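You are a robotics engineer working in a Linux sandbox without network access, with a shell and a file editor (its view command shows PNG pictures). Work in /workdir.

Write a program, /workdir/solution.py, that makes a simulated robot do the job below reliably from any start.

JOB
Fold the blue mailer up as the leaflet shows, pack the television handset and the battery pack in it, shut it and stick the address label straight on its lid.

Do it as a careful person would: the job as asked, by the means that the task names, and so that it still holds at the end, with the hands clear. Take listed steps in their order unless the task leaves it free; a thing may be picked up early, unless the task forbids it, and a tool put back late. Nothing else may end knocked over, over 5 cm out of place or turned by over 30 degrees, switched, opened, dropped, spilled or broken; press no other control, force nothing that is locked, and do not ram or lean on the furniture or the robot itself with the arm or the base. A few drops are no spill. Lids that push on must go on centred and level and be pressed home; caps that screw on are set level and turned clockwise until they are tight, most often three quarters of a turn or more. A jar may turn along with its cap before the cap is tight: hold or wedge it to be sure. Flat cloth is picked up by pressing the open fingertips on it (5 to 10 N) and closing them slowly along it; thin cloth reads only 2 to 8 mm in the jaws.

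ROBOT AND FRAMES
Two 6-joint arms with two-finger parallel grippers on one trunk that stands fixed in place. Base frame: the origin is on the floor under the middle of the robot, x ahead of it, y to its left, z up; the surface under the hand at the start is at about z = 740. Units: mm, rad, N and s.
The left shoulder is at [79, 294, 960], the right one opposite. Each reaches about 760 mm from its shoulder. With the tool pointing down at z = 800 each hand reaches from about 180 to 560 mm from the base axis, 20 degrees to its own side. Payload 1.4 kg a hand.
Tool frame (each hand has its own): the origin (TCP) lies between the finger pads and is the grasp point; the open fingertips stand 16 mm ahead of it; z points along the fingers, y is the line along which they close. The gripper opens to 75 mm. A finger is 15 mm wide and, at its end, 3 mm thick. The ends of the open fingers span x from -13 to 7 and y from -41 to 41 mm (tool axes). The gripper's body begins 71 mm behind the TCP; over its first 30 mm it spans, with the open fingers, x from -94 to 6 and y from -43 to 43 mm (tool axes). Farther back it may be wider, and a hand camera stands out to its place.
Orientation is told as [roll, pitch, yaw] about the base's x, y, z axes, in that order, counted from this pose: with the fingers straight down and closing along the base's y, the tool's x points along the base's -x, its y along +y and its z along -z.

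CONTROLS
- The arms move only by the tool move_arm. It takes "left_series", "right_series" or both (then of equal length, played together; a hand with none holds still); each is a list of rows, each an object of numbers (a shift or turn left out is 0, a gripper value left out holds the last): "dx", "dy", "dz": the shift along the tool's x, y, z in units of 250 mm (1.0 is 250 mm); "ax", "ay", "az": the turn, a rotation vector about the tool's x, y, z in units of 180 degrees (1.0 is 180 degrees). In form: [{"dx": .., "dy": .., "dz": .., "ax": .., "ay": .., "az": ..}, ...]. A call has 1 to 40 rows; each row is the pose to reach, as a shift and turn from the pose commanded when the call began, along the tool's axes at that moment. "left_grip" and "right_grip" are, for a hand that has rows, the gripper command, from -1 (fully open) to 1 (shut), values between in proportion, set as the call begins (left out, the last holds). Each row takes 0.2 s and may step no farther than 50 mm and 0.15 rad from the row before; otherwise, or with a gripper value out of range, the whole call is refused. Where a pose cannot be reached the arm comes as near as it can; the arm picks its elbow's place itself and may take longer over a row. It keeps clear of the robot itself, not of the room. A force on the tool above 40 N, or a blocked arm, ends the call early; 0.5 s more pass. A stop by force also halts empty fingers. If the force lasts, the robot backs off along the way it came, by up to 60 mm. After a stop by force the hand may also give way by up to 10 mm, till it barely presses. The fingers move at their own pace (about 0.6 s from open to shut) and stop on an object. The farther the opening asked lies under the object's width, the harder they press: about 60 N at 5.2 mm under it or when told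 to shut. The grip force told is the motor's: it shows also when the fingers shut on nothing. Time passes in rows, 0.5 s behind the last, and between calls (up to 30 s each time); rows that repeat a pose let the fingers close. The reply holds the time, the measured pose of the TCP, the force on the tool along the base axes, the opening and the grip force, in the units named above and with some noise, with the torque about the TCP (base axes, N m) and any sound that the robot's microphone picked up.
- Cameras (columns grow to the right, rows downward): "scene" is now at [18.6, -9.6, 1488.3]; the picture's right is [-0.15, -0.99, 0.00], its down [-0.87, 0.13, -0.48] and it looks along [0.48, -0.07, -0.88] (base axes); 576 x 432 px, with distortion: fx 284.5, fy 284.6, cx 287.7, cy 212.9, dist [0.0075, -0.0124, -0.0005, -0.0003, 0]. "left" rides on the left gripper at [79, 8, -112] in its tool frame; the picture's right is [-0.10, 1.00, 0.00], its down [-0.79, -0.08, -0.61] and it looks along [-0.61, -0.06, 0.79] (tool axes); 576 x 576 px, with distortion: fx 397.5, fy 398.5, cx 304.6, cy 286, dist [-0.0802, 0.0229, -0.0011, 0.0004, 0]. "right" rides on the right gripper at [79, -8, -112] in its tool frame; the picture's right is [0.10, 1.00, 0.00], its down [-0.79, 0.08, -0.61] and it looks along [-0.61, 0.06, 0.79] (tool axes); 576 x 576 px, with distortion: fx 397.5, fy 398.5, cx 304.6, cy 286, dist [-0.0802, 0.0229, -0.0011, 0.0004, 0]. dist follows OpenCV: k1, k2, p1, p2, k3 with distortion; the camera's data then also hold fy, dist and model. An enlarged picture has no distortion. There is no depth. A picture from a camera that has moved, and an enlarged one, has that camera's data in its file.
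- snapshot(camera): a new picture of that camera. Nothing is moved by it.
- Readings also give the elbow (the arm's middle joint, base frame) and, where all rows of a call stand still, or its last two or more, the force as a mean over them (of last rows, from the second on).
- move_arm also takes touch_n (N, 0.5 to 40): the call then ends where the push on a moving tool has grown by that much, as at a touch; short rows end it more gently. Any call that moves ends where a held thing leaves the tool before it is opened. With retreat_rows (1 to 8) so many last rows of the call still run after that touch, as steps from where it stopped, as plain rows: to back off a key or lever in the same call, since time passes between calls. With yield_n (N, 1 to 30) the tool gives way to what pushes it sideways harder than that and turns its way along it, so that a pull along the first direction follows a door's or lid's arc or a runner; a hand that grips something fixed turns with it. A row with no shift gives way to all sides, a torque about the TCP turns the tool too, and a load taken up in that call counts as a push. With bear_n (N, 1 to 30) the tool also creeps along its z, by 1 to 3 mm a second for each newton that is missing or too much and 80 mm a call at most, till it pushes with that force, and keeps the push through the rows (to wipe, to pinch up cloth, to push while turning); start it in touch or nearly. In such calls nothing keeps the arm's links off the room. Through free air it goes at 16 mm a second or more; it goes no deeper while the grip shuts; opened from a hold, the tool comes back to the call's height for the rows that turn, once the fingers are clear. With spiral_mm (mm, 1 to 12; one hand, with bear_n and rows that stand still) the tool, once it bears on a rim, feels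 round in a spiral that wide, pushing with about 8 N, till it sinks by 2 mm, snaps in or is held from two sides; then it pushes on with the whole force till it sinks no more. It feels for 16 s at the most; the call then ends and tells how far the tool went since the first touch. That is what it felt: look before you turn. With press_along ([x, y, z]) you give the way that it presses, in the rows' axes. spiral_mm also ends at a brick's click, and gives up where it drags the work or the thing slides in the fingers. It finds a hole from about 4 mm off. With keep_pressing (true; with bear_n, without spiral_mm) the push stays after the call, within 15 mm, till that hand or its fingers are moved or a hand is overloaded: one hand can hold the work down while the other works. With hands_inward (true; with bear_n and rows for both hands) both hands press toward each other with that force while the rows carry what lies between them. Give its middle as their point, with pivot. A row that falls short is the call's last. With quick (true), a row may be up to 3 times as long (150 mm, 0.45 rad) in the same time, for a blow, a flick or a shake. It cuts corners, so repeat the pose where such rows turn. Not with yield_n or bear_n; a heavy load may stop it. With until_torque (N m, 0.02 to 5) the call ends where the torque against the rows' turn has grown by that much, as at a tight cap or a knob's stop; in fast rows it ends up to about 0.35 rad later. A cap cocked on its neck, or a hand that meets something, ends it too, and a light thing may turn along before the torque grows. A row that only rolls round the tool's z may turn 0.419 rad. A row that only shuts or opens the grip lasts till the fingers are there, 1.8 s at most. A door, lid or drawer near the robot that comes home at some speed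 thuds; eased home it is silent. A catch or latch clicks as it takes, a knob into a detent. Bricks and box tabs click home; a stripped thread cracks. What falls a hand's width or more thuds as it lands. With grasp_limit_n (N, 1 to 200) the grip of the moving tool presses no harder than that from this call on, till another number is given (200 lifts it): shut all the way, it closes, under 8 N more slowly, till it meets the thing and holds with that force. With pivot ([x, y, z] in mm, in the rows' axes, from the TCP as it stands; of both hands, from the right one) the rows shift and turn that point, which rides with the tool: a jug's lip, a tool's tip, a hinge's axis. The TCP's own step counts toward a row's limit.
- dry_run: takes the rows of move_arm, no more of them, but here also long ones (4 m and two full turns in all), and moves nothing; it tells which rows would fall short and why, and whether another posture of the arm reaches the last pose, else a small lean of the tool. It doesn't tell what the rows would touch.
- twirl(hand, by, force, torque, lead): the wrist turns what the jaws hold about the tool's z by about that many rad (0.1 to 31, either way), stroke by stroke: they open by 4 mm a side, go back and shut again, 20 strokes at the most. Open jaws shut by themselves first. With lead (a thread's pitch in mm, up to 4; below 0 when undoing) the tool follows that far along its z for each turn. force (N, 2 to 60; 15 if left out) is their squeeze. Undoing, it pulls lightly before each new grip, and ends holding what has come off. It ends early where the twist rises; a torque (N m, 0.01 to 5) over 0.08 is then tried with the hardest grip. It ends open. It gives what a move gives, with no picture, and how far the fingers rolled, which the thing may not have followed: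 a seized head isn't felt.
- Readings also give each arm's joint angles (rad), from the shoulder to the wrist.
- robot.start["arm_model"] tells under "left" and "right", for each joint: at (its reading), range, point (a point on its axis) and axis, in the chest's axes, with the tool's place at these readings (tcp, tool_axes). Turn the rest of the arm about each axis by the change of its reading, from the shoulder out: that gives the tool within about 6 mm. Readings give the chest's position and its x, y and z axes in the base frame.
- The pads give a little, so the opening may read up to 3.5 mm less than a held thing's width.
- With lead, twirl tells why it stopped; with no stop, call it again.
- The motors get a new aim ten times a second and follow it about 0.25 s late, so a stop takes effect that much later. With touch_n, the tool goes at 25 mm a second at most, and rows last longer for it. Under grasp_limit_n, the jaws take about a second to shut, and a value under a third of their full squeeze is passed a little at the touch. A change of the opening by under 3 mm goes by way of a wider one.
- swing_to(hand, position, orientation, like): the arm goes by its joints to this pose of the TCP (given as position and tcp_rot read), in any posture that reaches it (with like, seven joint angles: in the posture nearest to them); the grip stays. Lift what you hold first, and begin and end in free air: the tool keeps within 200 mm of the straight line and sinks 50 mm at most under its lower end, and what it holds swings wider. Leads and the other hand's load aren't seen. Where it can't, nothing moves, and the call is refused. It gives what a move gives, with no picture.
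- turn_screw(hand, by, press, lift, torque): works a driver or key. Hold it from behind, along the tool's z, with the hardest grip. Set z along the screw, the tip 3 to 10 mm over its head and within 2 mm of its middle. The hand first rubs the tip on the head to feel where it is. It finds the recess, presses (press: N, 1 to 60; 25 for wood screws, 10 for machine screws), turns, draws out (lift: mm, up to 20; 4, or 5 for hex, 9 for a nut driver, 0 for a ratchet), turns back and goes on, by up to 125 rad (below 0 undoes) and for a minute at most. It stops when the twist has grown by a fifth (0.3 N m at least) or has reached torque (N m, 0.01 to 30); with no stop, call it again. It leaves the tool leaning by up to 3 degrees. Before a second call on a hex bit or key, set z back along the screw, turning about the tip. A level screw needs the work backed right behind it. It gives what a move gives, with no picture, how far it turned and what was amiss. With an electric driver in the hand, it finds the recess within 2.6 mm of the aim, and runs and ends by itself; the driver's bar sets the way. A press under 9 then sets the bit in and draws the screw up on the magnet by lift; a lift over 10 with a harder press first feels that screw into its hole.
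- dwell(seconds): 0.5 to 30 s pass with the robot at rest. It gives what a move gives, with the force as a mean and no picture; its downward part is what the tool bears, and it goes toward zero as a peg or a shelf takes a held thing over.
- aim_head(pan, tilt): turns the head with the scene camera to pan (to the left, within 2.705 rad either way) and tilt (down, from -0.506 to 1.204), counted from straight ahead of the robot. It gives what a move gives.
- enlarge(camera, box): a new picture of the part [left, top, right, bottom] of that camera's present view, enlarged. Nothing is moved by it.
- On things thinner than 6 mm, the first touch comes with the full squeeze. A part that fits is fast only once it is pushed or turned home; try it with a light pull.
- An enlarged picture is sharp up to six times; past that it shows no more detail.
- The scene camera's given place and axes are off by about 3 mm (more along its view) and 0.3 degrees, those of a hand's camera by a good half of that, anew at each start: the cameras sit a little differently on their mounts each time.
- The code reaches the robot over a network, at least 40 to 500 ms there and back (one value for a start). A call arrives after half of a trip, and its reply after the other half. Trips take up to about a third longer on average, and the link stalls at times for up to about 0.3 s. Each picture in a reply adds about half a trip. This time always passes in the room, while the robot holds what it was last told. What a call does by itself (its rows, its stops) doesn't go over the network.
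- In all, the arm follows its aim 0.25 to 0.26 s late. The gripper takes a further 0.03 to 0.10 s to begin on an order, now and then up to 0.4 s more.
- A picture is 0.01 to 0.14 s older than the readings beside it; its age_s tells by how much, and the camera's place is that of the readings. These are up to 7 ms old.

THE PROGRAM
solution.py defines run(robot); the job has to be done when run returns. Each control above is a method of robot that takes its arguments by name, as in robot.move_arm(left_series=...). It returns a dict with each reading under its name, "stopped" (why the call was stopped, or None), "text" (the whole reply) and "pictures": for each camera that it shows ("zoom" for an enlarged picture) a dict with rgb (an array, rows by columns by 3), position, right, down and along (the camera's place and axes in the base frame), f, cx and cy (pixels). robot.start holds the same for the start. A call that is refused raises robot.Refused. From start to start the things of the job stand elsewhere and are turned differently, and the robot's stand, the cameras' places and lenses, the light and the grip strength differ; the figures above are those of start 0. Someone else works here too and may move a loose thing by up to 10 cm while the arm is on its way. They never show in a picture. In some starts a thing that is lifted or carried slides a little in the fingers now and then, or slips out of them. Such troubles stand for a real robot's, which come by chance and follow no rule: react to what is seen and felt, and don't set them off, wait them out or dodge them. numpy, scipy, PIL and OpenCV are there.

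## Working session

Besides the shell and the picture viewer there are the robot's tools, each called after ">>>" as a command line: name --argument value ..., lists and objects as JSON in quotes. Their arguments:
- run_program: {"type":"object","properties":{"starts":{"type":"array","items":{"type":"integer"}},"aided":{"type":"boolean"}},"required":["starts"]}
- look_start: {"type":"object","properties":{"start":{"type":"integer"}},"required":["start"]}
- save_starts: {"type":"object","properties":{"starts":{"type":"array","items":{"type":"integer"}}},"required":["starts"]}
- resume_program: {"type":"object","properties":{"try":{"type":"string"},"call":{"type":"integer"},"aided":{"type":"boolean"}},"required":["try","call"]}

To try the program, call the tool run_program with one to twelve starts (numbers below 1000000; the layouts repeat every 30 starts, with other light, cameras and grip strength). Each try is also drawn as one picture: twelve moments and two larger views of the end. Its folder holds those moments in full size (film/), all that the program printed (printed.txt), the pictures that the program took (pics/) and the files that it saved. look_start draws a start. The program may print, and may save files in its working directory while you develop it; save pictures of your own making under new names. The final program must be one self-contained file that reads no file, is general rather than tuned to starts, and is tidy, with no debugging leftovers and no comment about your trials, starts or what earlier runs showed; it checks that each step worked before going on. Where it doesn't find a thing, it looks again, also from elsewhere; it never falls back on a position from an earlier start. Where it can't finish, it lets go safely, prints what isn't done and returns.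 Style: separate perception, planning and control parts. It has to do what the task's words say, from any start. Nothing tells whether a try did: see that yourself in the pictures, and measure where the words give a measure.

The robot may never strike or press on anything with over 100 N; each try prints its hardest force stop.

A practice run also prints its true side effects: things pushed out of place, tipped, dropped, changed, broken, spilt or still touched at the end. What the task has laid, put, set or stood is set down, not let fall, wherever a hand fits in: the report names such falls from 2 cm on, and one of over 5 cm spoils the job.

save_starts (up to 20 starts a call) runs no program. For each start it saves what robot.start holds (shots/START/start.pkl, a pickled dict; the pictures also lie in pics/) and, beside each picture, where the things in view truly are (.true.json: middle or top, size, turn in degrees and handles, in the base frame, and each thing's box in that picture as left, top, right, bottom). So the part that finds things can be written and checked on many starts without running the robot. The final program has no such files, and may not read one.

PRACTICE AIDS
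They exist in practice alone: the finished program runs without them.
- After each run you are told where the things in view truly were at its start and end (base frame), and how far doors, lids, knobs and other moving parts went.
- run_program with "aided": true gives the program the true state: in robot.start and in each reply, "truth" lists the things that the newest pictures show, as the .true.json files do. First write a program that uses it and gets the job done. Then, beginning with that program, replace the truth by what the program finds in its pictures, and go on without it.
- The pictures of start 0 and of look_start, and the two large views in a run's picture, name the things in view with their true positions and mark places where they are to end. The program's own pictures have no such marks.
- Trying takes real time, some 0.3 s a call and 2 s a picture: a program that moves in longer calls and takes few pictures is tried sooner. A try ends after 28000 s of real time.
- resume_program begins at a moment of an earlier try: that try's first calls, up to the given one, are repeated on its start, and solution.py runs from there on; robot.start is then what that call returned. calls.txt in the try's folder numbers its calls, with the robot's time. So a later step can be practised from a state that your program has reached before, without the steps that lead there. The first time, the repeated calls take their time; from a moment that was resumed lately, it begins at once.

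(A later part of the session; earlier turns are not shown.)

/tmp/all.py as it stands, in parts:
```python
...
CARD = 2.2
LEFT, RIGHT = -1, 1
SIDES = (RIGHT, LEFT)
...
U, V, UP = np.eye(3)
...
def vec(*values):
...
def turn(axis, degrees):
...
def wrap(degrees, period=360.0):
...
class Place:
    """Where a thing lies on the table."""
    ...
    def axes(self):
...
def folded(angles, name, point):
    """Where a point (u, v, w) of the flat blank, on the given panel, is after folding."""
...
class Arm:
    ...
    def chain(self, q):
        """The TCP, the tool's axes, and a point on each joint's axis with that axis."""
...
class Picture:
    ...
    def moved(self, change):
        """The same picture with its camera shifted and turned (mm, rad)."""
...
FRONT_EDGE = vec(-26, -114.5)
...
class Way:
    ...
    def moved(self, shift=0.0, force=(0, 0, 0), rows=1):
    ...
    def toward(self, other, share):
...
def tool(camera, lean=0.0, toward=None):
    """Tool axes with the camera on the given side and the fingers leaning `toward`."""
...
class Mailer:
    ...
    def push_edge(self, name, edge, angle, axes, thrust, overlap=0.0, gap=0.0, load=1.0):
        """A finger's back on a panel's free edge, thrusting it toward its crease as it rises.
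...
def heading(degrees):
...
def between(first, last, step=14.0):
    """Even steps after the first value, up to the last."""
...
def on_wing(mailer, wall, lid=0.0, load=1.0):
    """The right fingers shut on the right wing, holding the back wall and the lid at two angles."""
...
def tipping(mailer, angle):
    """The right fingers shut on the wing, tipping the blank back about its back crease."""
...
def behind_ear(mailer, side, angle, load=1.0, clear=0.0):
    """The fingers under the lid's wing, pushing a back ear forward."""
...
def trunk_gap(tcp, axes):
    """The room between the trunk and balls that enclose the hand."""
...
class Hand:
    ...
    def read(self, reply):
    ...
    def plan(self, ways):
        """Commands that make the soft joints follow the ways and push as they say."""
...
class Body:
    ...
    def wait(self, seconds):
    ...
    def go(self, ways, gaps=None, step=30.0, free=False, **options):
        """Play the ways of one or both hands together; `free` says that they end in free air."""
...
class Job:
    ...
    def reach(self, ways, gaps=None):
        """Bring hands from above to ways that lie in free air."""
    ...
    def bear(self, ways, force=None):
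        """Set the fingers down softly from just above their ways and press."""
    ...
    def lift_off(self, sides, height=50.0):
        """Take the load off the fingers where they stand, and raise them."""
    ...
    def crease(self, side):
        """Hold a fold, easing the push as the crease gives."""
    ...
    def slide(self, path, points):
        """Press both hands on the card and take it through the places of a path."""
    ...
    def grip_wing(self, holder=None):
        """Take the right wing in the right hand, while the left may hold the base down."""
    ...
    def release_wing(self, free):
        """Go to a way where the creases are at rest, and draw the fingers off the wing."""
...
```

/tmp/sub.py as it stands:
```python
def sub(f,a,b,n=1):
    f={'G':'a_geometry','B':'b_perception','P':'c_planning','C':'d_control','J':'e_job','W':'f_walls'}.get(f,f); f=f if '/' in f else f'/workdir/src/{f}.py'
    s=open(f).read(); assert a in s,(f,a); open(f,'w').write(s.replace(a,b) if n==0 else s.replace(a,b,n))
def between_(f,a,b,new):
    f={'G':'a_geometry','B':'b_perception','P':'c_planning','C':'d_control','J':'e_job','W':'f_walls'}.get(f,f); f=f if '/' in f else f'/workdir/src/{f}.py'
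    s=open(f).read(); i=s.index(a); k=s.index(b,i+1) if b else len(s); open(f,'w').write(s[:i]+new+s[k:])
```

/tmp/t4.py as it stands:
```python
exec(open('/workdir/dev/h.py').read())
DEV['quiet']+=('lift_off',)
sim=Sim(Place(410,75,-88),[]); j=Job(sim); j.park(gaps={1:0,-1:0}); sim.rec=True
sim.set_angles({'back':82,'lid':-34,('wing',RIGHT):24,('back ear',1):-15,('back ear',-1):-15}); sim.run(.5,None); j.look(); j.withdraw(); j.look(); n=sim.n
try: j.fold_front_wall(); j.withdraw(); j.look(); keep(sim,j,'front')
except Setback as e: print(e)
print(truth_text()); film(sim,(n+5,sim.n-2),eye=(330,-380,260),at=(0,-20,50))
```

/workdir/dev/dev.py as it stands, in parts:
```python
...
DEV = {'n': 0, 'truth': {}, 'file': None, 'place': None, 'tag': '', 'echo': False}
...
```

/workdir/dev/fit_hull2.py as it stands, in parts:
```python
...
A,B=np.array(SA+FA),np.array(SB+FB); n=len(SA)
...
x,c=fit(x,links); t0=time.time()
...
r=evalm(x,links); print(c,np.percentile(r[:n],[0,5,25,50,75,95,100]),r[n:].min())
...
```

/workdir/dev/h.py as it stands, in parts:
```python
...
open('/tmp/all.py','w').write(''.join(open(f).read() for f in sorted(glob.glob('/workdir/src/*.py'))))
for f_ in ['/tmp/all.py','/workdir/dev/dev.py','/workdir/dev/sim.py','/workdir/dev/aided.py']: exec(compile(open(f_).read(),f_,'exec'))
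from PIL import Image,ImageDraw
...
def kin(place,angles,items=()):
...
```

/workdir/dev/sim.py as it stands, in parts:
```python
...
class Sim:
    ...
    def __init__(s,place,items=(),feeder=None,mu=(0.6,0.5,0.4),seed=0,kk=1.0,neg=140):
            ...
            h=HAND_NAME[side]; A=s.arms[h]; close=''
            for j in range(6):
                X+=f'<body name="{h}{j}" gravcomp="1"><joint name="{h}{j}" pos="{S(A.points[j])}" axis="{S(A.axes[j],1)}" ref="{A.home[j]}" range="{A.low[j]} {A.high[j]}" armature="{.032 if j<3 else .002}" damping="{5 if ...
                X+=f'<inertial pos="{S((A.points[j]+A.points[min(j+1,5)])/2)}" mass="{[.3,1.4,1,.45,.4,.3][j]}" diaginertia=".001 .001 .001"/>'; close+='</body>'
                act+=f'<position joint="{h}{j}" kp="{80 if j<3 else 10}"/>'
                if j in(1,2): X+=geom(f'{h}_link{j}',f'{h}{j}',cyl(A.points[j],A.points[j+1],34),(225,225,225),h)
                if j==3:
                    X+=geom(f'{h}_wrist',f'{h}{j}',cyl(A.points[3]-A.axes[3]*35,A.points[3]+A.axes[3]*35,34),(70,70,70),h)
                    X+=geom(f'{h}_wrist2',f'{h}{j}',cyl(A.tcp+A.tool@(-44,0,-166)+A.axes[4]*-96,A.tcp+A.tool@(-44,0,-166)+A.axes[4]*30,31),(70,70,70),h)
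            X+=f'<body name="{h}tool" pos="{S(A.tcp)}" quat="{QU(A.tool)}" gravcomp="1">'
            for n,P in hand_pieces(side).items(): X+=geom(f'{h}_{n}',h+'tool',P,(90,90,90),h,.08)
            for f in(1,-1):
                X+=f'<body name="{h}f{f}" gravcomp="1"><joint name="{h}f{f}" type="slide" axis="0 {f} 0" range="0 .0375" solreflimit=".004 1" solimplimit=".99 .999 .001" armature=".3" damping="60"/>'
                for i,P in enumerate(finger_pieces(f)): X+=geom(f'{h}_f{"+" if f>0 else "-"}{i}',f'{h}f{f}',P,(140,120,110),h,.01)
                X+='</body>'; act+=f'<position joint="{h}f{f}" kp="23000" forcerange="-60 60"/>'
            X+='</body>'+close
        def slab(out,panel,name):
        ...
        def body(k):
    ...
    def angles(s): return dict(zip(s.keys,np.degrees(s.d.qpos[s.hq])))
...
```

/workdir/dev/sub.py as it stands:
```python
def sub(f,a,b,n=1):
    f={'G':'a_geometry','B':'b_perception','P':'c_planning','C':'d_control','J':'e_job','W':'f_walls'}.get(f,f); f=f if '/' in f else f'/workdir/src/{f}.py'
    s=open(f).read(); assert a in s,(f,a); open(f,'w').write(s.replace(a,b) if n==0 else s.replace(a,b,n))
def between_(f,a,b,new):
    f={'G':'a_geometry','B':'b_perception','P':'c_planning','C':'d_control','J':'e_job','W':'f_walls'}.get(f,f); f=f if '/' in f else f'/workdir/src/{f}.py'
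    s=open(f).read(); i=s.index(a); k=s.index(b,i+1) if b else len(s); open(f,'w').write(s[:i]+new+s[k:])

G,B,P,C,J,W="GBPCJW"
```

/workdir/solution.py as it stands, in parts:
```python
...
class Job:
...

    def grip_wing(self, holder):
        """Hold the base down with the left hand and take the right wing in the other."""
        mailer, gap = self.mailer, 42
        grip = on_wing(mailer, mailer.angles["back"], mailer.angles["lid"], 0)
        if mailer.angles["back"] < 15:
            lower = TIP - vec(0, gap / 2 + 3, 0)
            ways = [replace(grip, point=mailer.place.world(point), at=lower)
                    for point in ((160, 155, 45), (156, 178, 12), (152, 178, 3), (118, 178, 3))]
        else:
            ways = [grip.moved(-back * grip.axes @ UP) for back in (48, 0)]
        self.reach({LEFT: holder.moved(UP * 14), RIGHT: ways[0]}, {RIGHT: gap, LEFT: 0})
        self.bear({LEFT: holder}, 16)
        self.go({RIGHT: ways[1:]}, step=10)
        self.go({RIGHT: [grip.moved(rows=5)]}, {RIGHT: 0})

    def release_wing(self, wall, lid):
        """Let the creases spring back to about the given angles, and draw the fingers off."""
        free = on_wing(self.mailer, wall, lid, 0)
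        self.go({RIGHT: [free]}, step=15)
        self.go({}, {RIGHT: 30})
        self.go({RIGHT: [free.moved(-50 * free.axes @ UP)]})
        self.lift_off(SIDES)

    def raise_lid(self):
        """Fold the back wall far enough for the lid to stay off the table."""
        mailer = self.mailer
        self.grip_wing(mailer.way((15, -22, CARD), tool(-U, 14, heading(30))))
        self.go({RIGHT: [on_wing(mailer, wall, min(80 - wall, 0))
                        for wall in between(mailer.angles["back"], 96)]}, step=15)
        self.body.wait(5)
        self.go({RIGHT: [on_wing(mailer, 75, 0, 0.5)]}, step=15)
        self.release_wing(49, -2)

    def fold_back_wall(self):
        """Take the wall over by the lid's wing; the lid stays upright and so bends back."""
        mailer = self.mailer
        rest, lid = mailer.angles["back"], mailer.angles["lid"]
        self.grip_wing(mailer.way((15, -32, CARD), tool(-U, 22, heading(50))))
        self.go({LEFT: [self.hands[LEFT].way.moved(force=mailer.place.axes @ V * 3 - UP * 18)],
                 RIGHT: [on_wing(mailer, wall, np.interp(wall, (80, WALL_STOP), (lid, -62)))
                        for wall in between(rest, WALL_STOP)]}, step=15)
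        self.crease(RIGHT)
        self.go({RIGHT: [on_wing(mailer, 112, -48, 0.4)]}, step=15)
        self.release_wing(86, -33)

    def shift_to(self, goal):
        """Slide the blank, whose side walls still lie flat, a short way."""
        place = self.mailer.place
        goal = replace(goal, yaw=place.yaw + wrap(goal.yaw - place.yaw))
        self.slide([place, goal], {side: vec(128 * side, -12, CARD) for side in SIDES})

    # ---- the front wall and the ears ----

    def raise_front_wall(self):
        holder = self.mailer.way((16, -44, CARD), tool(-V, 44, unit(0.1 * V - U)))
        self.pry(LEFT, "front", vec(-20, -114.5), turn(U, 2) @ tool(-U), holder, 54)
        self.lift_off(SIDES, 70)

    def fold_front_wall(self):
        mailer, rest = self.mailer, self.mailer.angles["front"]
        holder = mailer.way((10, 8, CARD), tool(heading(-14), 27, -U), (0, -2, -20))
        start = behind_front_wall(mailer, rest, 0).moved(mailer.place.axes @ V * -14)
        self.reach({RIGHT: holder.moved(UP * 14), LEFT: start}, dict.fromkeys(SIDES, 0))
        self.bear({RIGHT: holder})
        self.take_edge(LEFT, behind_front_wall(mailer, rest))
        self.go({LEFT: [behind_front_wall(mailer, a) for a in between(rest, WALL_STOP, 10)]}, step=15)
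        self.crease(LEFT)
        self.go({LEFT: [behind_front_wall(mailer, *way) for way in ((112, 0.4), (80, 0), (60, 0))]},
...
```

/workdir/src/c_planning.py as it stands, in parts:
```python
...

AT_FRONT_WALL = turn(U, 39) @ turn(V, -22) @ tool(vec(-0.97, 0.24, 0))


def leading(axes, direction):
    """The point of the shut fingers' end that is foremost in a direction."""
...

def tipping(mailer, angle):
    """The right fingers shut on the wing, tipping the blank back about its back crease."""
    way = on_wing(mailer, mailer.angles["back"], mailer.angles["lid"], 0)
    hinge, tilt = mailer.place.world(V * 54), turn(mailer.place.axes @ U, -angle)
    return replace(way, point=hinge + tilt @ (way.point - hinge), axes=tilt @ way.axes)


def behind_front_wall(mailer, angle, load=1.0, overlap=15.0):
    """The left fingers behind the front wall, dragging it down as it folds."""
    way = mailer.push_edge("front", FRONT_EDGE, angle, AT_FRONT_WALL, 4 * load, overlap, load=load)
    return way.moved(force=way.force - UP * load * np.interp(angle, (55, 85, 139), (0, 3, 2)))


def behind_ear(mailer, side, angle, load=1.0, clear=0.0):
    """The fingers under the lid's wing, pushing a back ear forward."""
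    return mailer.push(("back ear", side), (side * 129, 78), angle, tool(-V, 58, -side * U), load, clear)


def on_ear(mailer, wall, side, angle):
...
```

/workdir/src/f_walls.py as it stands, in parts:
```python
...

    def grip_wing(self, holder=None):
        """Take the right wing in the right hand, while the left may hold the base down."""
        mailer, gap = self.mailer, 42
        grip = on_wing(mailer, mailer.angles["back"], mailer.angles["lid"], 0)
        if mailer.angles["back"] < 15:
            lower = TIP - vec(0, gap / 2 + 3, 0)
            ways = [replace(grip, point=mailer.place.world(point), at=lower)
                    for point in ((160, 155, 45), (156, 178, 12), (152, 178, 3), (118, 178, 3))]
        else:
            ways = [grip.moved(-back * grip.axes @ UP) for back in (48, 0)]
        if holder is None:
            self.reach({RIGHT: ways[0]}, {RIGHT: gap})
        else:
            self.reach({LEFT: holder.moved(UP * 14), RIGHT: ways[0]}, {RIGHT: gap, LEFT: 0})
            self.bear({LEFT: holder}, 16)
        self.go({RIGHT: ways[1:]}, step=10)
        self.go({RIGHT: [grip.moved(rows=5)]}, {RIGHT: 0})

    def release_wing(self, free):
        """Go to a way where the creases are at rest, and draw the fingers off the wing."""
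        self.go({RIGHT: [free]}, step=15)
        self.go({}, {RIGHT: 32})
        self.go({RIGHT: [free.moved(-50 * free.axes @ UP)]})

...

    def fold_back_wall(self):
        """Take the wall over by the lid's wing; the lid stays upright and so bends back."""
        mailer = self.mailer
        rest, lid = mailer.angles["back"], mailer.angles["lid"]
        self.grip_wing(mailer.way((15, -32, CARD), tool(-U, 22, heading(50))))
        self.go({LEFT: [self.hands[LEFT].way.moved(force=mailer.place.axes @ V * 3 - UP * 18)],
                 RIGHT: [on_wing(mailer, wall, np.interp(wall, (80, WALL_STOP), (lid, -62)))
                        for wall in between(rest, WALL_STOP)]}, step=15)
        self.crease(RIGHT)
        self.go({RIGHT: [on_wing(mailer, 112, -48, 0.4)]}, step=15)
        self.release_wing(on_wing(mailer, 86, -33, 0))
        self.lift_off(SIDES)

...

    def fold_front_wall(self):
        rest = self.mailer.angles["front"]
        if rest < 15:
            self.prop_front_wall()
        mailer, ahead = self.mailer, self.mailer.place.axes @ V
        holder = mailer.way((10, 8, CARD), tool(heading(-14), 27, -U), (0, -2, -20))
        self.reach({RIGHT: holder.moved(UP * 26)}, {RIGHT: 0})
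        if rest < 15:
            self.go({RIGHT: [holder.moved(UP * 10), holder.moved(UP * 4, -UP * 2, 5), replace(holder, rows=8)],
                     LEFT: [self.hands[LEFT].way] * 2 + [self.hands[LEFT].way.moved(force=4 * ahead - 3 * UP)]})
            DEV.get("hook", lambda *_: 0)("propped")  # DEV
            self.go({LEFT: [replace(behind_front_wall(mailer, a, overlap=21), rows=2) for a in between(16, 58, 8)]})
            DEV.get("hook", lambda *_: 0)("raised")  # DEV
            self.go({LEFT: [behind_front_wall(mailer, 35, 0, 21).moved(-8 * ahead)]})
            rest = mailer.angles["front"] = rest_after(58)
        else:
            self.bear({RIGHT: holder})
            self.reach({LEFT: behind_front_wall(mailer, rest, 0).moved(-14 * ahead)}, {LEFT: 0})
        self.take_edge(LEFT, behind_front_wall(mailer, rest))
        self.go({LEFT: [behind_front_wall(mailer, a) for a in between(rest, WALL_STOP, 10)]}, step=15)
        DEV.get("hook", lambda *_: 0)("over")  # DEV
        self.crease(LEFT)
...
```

View /workdir/pics/s.png

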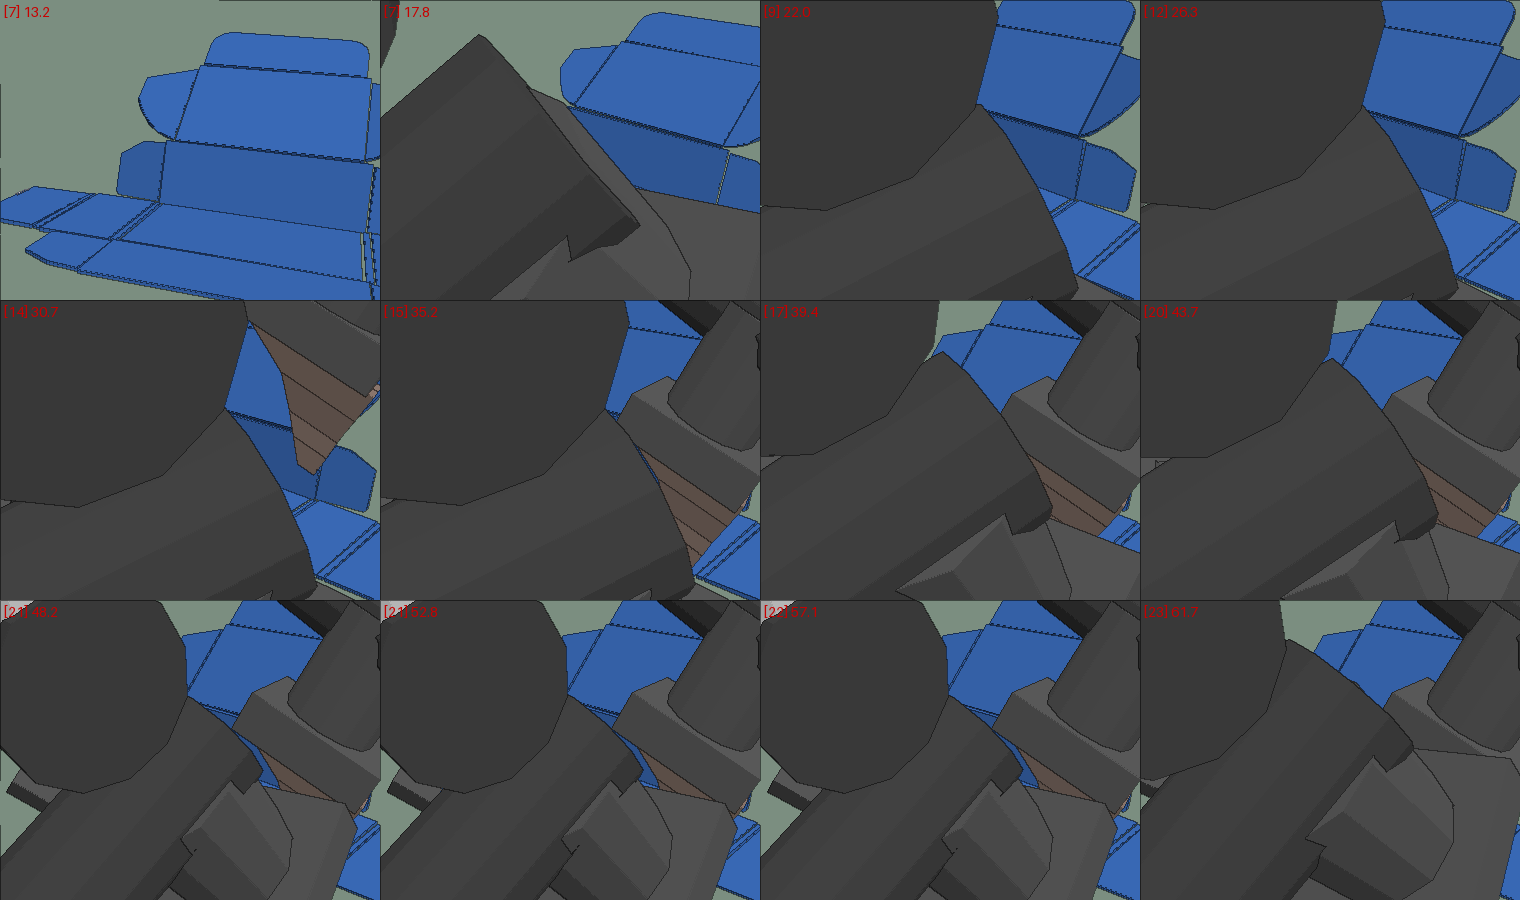

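```bash
cd /workdir && cat > /tmp/e.py <<'EOF'
exec(open('/workdir/dev/sub.py').read())
between_(P,'def tipping(','def behind_ear(','''def tipping(mailer, angle):
    """The right fingers on the lid, tipping the blank back about its back crease."""
    point = folded(mailer.angles, "lid", (35, 165, CARD))
    return mailer.way(V * 54 + turn(U, -angle) @ (point - V * 54), tool(U, 30, V))


def at_front_wall(angle):
    """The axes of the left hand at the front wall: it leans outward, and over as the wall folds."""
    return turn(U, np.interp(angle, (60, 110), (29, 39))) @ turn(V, -22) @ tool(heading(166))


def behind_front_wall(mailer, angle, load=1.0, overlap=15.0):
    """The left fingers behind the front wall, dragging it down as it folds."""
    way = mailer.push_edge("front", FRONT_EDGE, angle, at_front_wall(angle), 5 * load, overlap, load=load)
    return way.moved(force=way.force - UP * load * np.interp(angle, (55, 85, 139), (0, 3, 2)))


''')
sub(P,'''AT_FRONT_WALL = turn(U, 39) @ turn(V, -22) @ tool(vec(-0.97, 0.24, 0))


''','')
sub(W,'''def grip_wing(self, holder=None):
        """Take the right wing in the right hand, while the left may hold the base down."""''','''def grip_wing(self, holder):
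        """Hold the base down with the left hand and take the right wing in the other."""''')
sub(W,'''        if holder is None:
            self.reach({RIGHT: ways[0]}, {RIGHT: gap})
        else:
            self.reach({LEFT: holder.moved(UP * 14), RIGHT: ways[0]}, {RIGHT: gap, LEFT: 0})
            self.bear({LEFT: holder}, 16)
''','''        self.reach({LEFT: holder.moved(UP * 14), RIGHT: ways[0]}, {RIGHT: gap, LEFT: 0})
        self.bear({LEFT: holder}, 16)
''')
between_(W,'    def release_wing','    def fold_back_wall','''    def release_wing(self, wall, lid):
        """Let the creases spring back to about the given angles, and draw the fingers off."""
        free = on_wing(self.mailer, wall, lid, 0)
        self.go({RIGHT: [free]}, step=15)
        self.go({}, {RIGHT: 30})
        self.go({RIGHT: [free.moved(-50 * free.axes @ UP)]})
        self.lift_off(SIDES)

    def raise_lid(self):
        """Fold the back wall far enough for the lid to stay off the table."""
        mailer = self.mailer
        self.grip_wing(mailer.way((15, -22, CARD), tool(-U, 14, heading(30))))
        self.go({RIGHT: [on_wing(mailer, wall, min(80 - wall, 0))
                        for wall in between(mailer.angles["back"], 96)]}, step=15)
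        self.body.wait(3)
        self.go({RIGHT: [on_wing(mailer, 75, 0, 0.5)]}, step=15)
        self.release_wing(49, -2)

''')
between_(W,'        self.release_wing(on_wing(mailer, 86','    def fold_front_wall','''        self.release_wing(86, -33)

    def shift_to(self, goal):
        """Slide the blank, whose side walls still lie flat, a short way."""
        place = self.mailer.place
        goal = replace(goal, yaw=place.yaw + wrap(goal.yaw - place.yaw))
        self.slide([place, goal], {side: vec(128 * side, -12, CARD) for side in SIDES})

    # ---- the front wall and the ears ----

    def prop_front_wall(self):
        """Tip the blank up by its lid and let its front edge down on the left fingers."""
        mailer = self.mailer
        prop = mailer.way((FRONT_EDGE[0] + 9, FRONT_EDGE[1] + 14, 2), at_front_wall(0))
        self.reach({RIGHT: tipping(mailer, -10), LEFT: prop.moved(mailer.place.axes @ vec(0, -30, 14))},
                   dict.fromkeys(SIDES, 0))
        self.go({RIGHT: [tipping(mailer, angle) for angle in between(-10, 19, 3)]})
        DEV.get("hook", lambda *_: 0)("tipped")  # DEV
        self.go({LEFT: [prop.moved(UP * 6, rows=5)]})
        self.bear({LEFT: prop}, 6)
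        self.go({RIGHT: [tipping(mailer, angle) for angle in between(19, -8, 4)]})
        DEV.get("hook", lambda *_: 0)("let down")  # DEV

''')
sub(W,"overlap=21), rows=2) for a in between(16, 58, 8)]","overlap=27), rows=2) for a in between(24, 58, 8)]")
sub(W,"behind_front_wall(mailer, 35, 0, 21)","behind_front_wall(mailer, 35, 0, 27)")
sub(W,"holder.moved(UP * 26)","holder.moved(UP * 30)")
sub(W,"[holder.moved(UP * 10), holder","[holder.moved(UP * 14), holder")
EOF
python3 /tmp/e.py; sed -i 's/eye=(330,-380,260),at=(0,-20,50)/eye=(480,-200,170),at=(0,-20,60)/; s/Place(410,75,-88)/Place(415,72,-89)/' /tmp/t4.py; python3 /tmp/t4.py | cut -c1-200
```

```text
[1] park<<module> t=2 |r[ 250 -331  245] F[ 1  1 -4] g-0 |l[250 330 245] F[7 0 4] g-0 box(415,72,-89,t0)
[2] aided_look<<module> B=81 L=-35 Rbe=-15 Rw=24 Lbe=-15
[3] withdraw<<module> t=5 |r[229 -41 128] F[ 0 -6  0] g-0 |l[-230  -41  127] F[ 4 -5 -1] g-0 B=80
[4] aided_look<<module>
   NEAR {'left trunk': (-8, 21)}
[6] prop_front_wall<fold_front_wall t=13 |r[ 36 130  80] F[ 19 -20  -3] g-0 box(419,72,-89,t17) B=79 L=-36 Rbe=-13 Lbe=-13   L.wrist2>plate:45 R.f+0>lid:0
   NEAR {'left trunk': (2, 0)}
[7] prop_front_wall<fold_front_wall t=15 |l[ -31 -141    5] F[ 10 -31  72] g-0    L.wrist2>plate:132
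[9] prop_front_wall<fold_front_wall t=20 |r[ 35  85 105] F[-11  10   2] g-0 box(417,72,-89,t0) B=80 L=-35 Rbe=-15 Lbe=-15   L.f-0>table:21 L.wrist2>plate:76 R.f+0>lid:0
[11] fold_front_wall<<module> t=27 |r[13  6  5] F[-1  5 23] g-0 |l[ -40 -120    4] F[  4 -14  75] g-0    L.f-0>table:92 L.wrist2>plate:132 R.f-0>base0:23
[12] fold_front_wall<<module> t=30 |l[ -4 -54  46] F[ 0 -2 -6] g-0    L.wrist2>plate:71 R.f-0>base0:23
[13] fold_front_wall<<module> t=31 |l[-11 -90  19] F[-1 16 19] g-0    L.wrist2>plate:30 R.f-0>base0:23
   NEAR {'left trunk': (-2, 0)}
[14] take_edge<fold_front_wall t=32 |l[ -7 -86  32] F[-7 30  8] g-0    L.wrist2>plate:38 R.f-0>base0:23
   NEAR {'left trunk': (-10, 0)}
[15] take_edge<fold_front_wall t=34 |l[ -9 -86  27] F[-8 11 19] g-0    L.wrist2>plate:43 R.f-0>base0:23
[16] fold_front_wall<<module> t=38 |r[12  5  5] F[-1  4 23] g-0 |l[-43 -51   4] F[ -4 -12  18] g-0    L.f-0>base0:16 L.wrist2>plate:25 R.f-0>base0:23
[17] crease<fold_front_wall t=45 |l[-42 -47   4] F[-3 -6 11] g-0    L.f-0>base0:14 R.f-0>base0:23
[18] crease<fold_front_wall t=51 |l[-41 -45   4] F[-3 -5  9] g-0    L.f-0>base0:7 R.f-0>base0:24
[19] fold_front_wall<<module> t=53 |r[11  3  5] F[-1  3 23] g-0 |l[ -26 -108   20] F[-2  0 -6] g-0    L.f-0>base0:6 R.f-0>base0:24
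   NEAR {'left trunk': (-4, 2)}
[21] withdraw<<module> t=60 |r[232 -37 135] F[ 2  8 -1] g-0 |l[-217  -56  122] F[ 4 -8  0] g-0
[22] aided_look<<module>
box(417,72,-89,t0) B=80 L=-35 Rbe=-15 Rw=24 Lbe=-15
```

```bash
cd /workdir && cat > /tmp/b.py <<'EOF'
exec(open('/workdir/dev/h.py').read())
sim,j=kin(Place(415,70,-90),{'back':81,'lid':-34}); m=j.mailer; h=j.hands[LEFT]; A=h.arm
print(A.points.round(),A.axes.round(2),A.tcp)
for f,t,hd in((29,22,166),(29,22,180),(29,22,200),(20,22,166),(29,10,166),(29,32,166),(24,30,180)):
    w=m.way((-17,-130,10),turn(U,f)@turn(V,-t)@tool(heading(hd))); r=h.plan([h.way.toward(w,t) for t in(.25,.5,.75,1,1)])[-1]
    tcp,R,pts,ax=A.chain(r.goal); c=tcp+R@vec(-44,0,-166)
    print((f,t,hd),np.degrees(r.goal).round(),c.round(),(c-96*ax[4]).round(),(c+30*ax[4]).round(),pts[3].round(),round(trunk_gap(tcp,R)))
EOF
python3 /tmp/b.py
```

```text
[[  60.  300.  919.]
 [  74.  286.  960.]
 [ 128.  235. 1213.]
 [ 310.   63. 1248.]
 [ 338.   36. 1174.]
 [ 310.   63. 1139.]] [[ 0.   0.  -1. ]
 [ 0.7  0.7  0. ]
 [ 0.7  0.7  0. ]
 [ 0.7  0.7  0. ]
 [ 0.7 -0.7 -0. ]
 [-0.  -0.   1. ]] [ 266.3   64.1 1007.8]
(29, 22, 166) [ 56.  19. 157. -32.  99. -57.] [186. 115. 907.] [141. 180. 852.] [200.  94. 924.] [162. 150. 968.] -12
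(29, 22, 180) [ 54.  18. 156. -29.  98. -44.] [195. 113. 912.] [149. 177. 857.] [209.  94. 930.] [170. 148. 973.] 1
(29, 22, 200) [ 51.  17. 154. -26.  97. -27.] [209. 116. 919.] [160. 177. 863.] [224.  97. 936.] [182. 149. 980.] 16
(20, 22, 166) [ 51.  17. 152. -18.  90. -57.] [211. 115. 920.] [159. 179. 873.] [228.  94. 935.] [188. 143. 985.] 0
(29, 10, 166) [ 61.  22. 147. -13. 109. -50.] [185.  76. 908.] [142. 152. 869.] [198.  52. 920.] [170. 102. 976.] -8
(29, 32, 166) [ 50.  22. 164. -48.  88. -62.] [189. 146. 900.] [144. 201. 836.] [204. 129. 920.] [157. 184. 955.] -14
(24, 30, 180) [ 47.  17. 159. -33.  85. -48.] [212. 139. 915.] [159. 194. 856.] [228. 122. 933.] [181. 172. 974.] 7
```

```bash
cd /workdir && cat > /tmp/e.py <<'EOF'
exec(open('/workdir/dev/sub.py').read())
S='/workdir/dev/sim.py'
sub(S,"A.axes[4]*-96","A.axes[4]*-30"); sub(S,"+A.axes[4]*30,31","+A.axes[4]*100,31")
sub(P,"    return turn(U, np.interp(angle, (60, 110), (29, 39))) @ turn(V, -22) @ tool(heading(166))","    share = np.interp(angle, (55, 110), (0, 1))\n    return turn(U, 29 + 10 * share) @ turn(V, -22) @ tool(heading(184 - 18 * share))")
EOF
python3 /tmp/e.py; python3 /tmp/t4.py | cut -c1-200 | tail -n +5
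```

```text
[6] prop_front_wall<fold_front_wall t=13 |r[ 37 130  80] F[ 19 -20  -3] g-0 box(419,72,-89,t17) B=79 L=-36 Rbe=-13 Lbe=-13
[7] prop_front_wall<fold_front_wall t=15 |l[-15 -99  10] F[-3 -5  5] g-0
[9] prop_front_wall<fold_front_wall t=20 |r[ 35  85 105] F[-12  11   2] g-0 box(418,72,-89,t14) B=81 L=-35   L.f-0>table:10 R.f+0>lid:0
[11] fold_front_wall<<module> t=26 |r[ 9 11  5] F[-2  5 22] g-0 box(421,73,-90,t0) F=23 B=80 Rbe=-15 Lbe=-15   L.f+0>front:20 L.f+1>front:20 L.f+2>front:2 L.f-0>table:25 R.f+0>base0:8 R.f-0>base0:40
[12] fold_front_wall<<module> t=29 |l[-17 -86  26] F[-1 -8 -7] g-0 F=48   L.f+0>front:4 L.f+1>front:4 L.f-0>table:10 R.f-0>base0:23
[13] fold_front_wall<<module> t=31 |l[ -10 -107   13] F[0 2 6] g-0 box(422,73,-90,t0) F=18   L.f+0>front:4 L.f+1>front:6 R.f-0>base0:24
[14] take_edge<fold_front_wall t=32 |l[ -15 -122   13] F[ 4  5 -5] g-0    R.f-0>base0:23
[15] take_edge<fold_front_wall t=34 |l[ -15 -104   14] F[-4 -8  5] g-0 F=21   L.f+0>front:4 R.f-0>base0:24
   NEAR {'arms': (6, 9, '5[-20,-16,-60]>5[-114,85,-103]')}
[16] fold_front_wall<<module> t=37 |r[13 23  5] F[ 0  3 21] g-0 |l[-44 -44   3] F[-3 -8  5] g-0 box(452,68,-100,t0) F=40   L.f+0>front:17 L.f+1>front:25 L.f+2>front:49 L.f-0>table:8 R.f+0>base0:13 R.f
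[17] crease<fold_front_wall t=44 F=41   L.f+2>front:3 L.f-0>table:1 R.f+0>base0:6 R.f-0>base0:19
[18] crease<fold_front_wall t=50 |r[11 20  5] F[ 0  4 21] g-0    L.f+2>front:3 R.f+0>base0:5 R.f-0>base0:20
[19] fold_front_wall<<module> t=52 |l[-15 -83  41] F[-2  0 -6] g-0 F=32   L.f+0>front:3 L.f+1>front:3 L.f+2>front:2 R.f+0>base0:4 R.f-0>base0:21
[21] withdraw<<module> t=59 |r[232 -37 134] F[ 2  8 -1] g-0 |l[-232  -40  130] F[ 4 -8  0] g-0
[22] aided_look<<module>
box(452,68,-100,t0) F=32 B=80 L=-35 Rbe=-15 Rw=24 Lbe=-15
```

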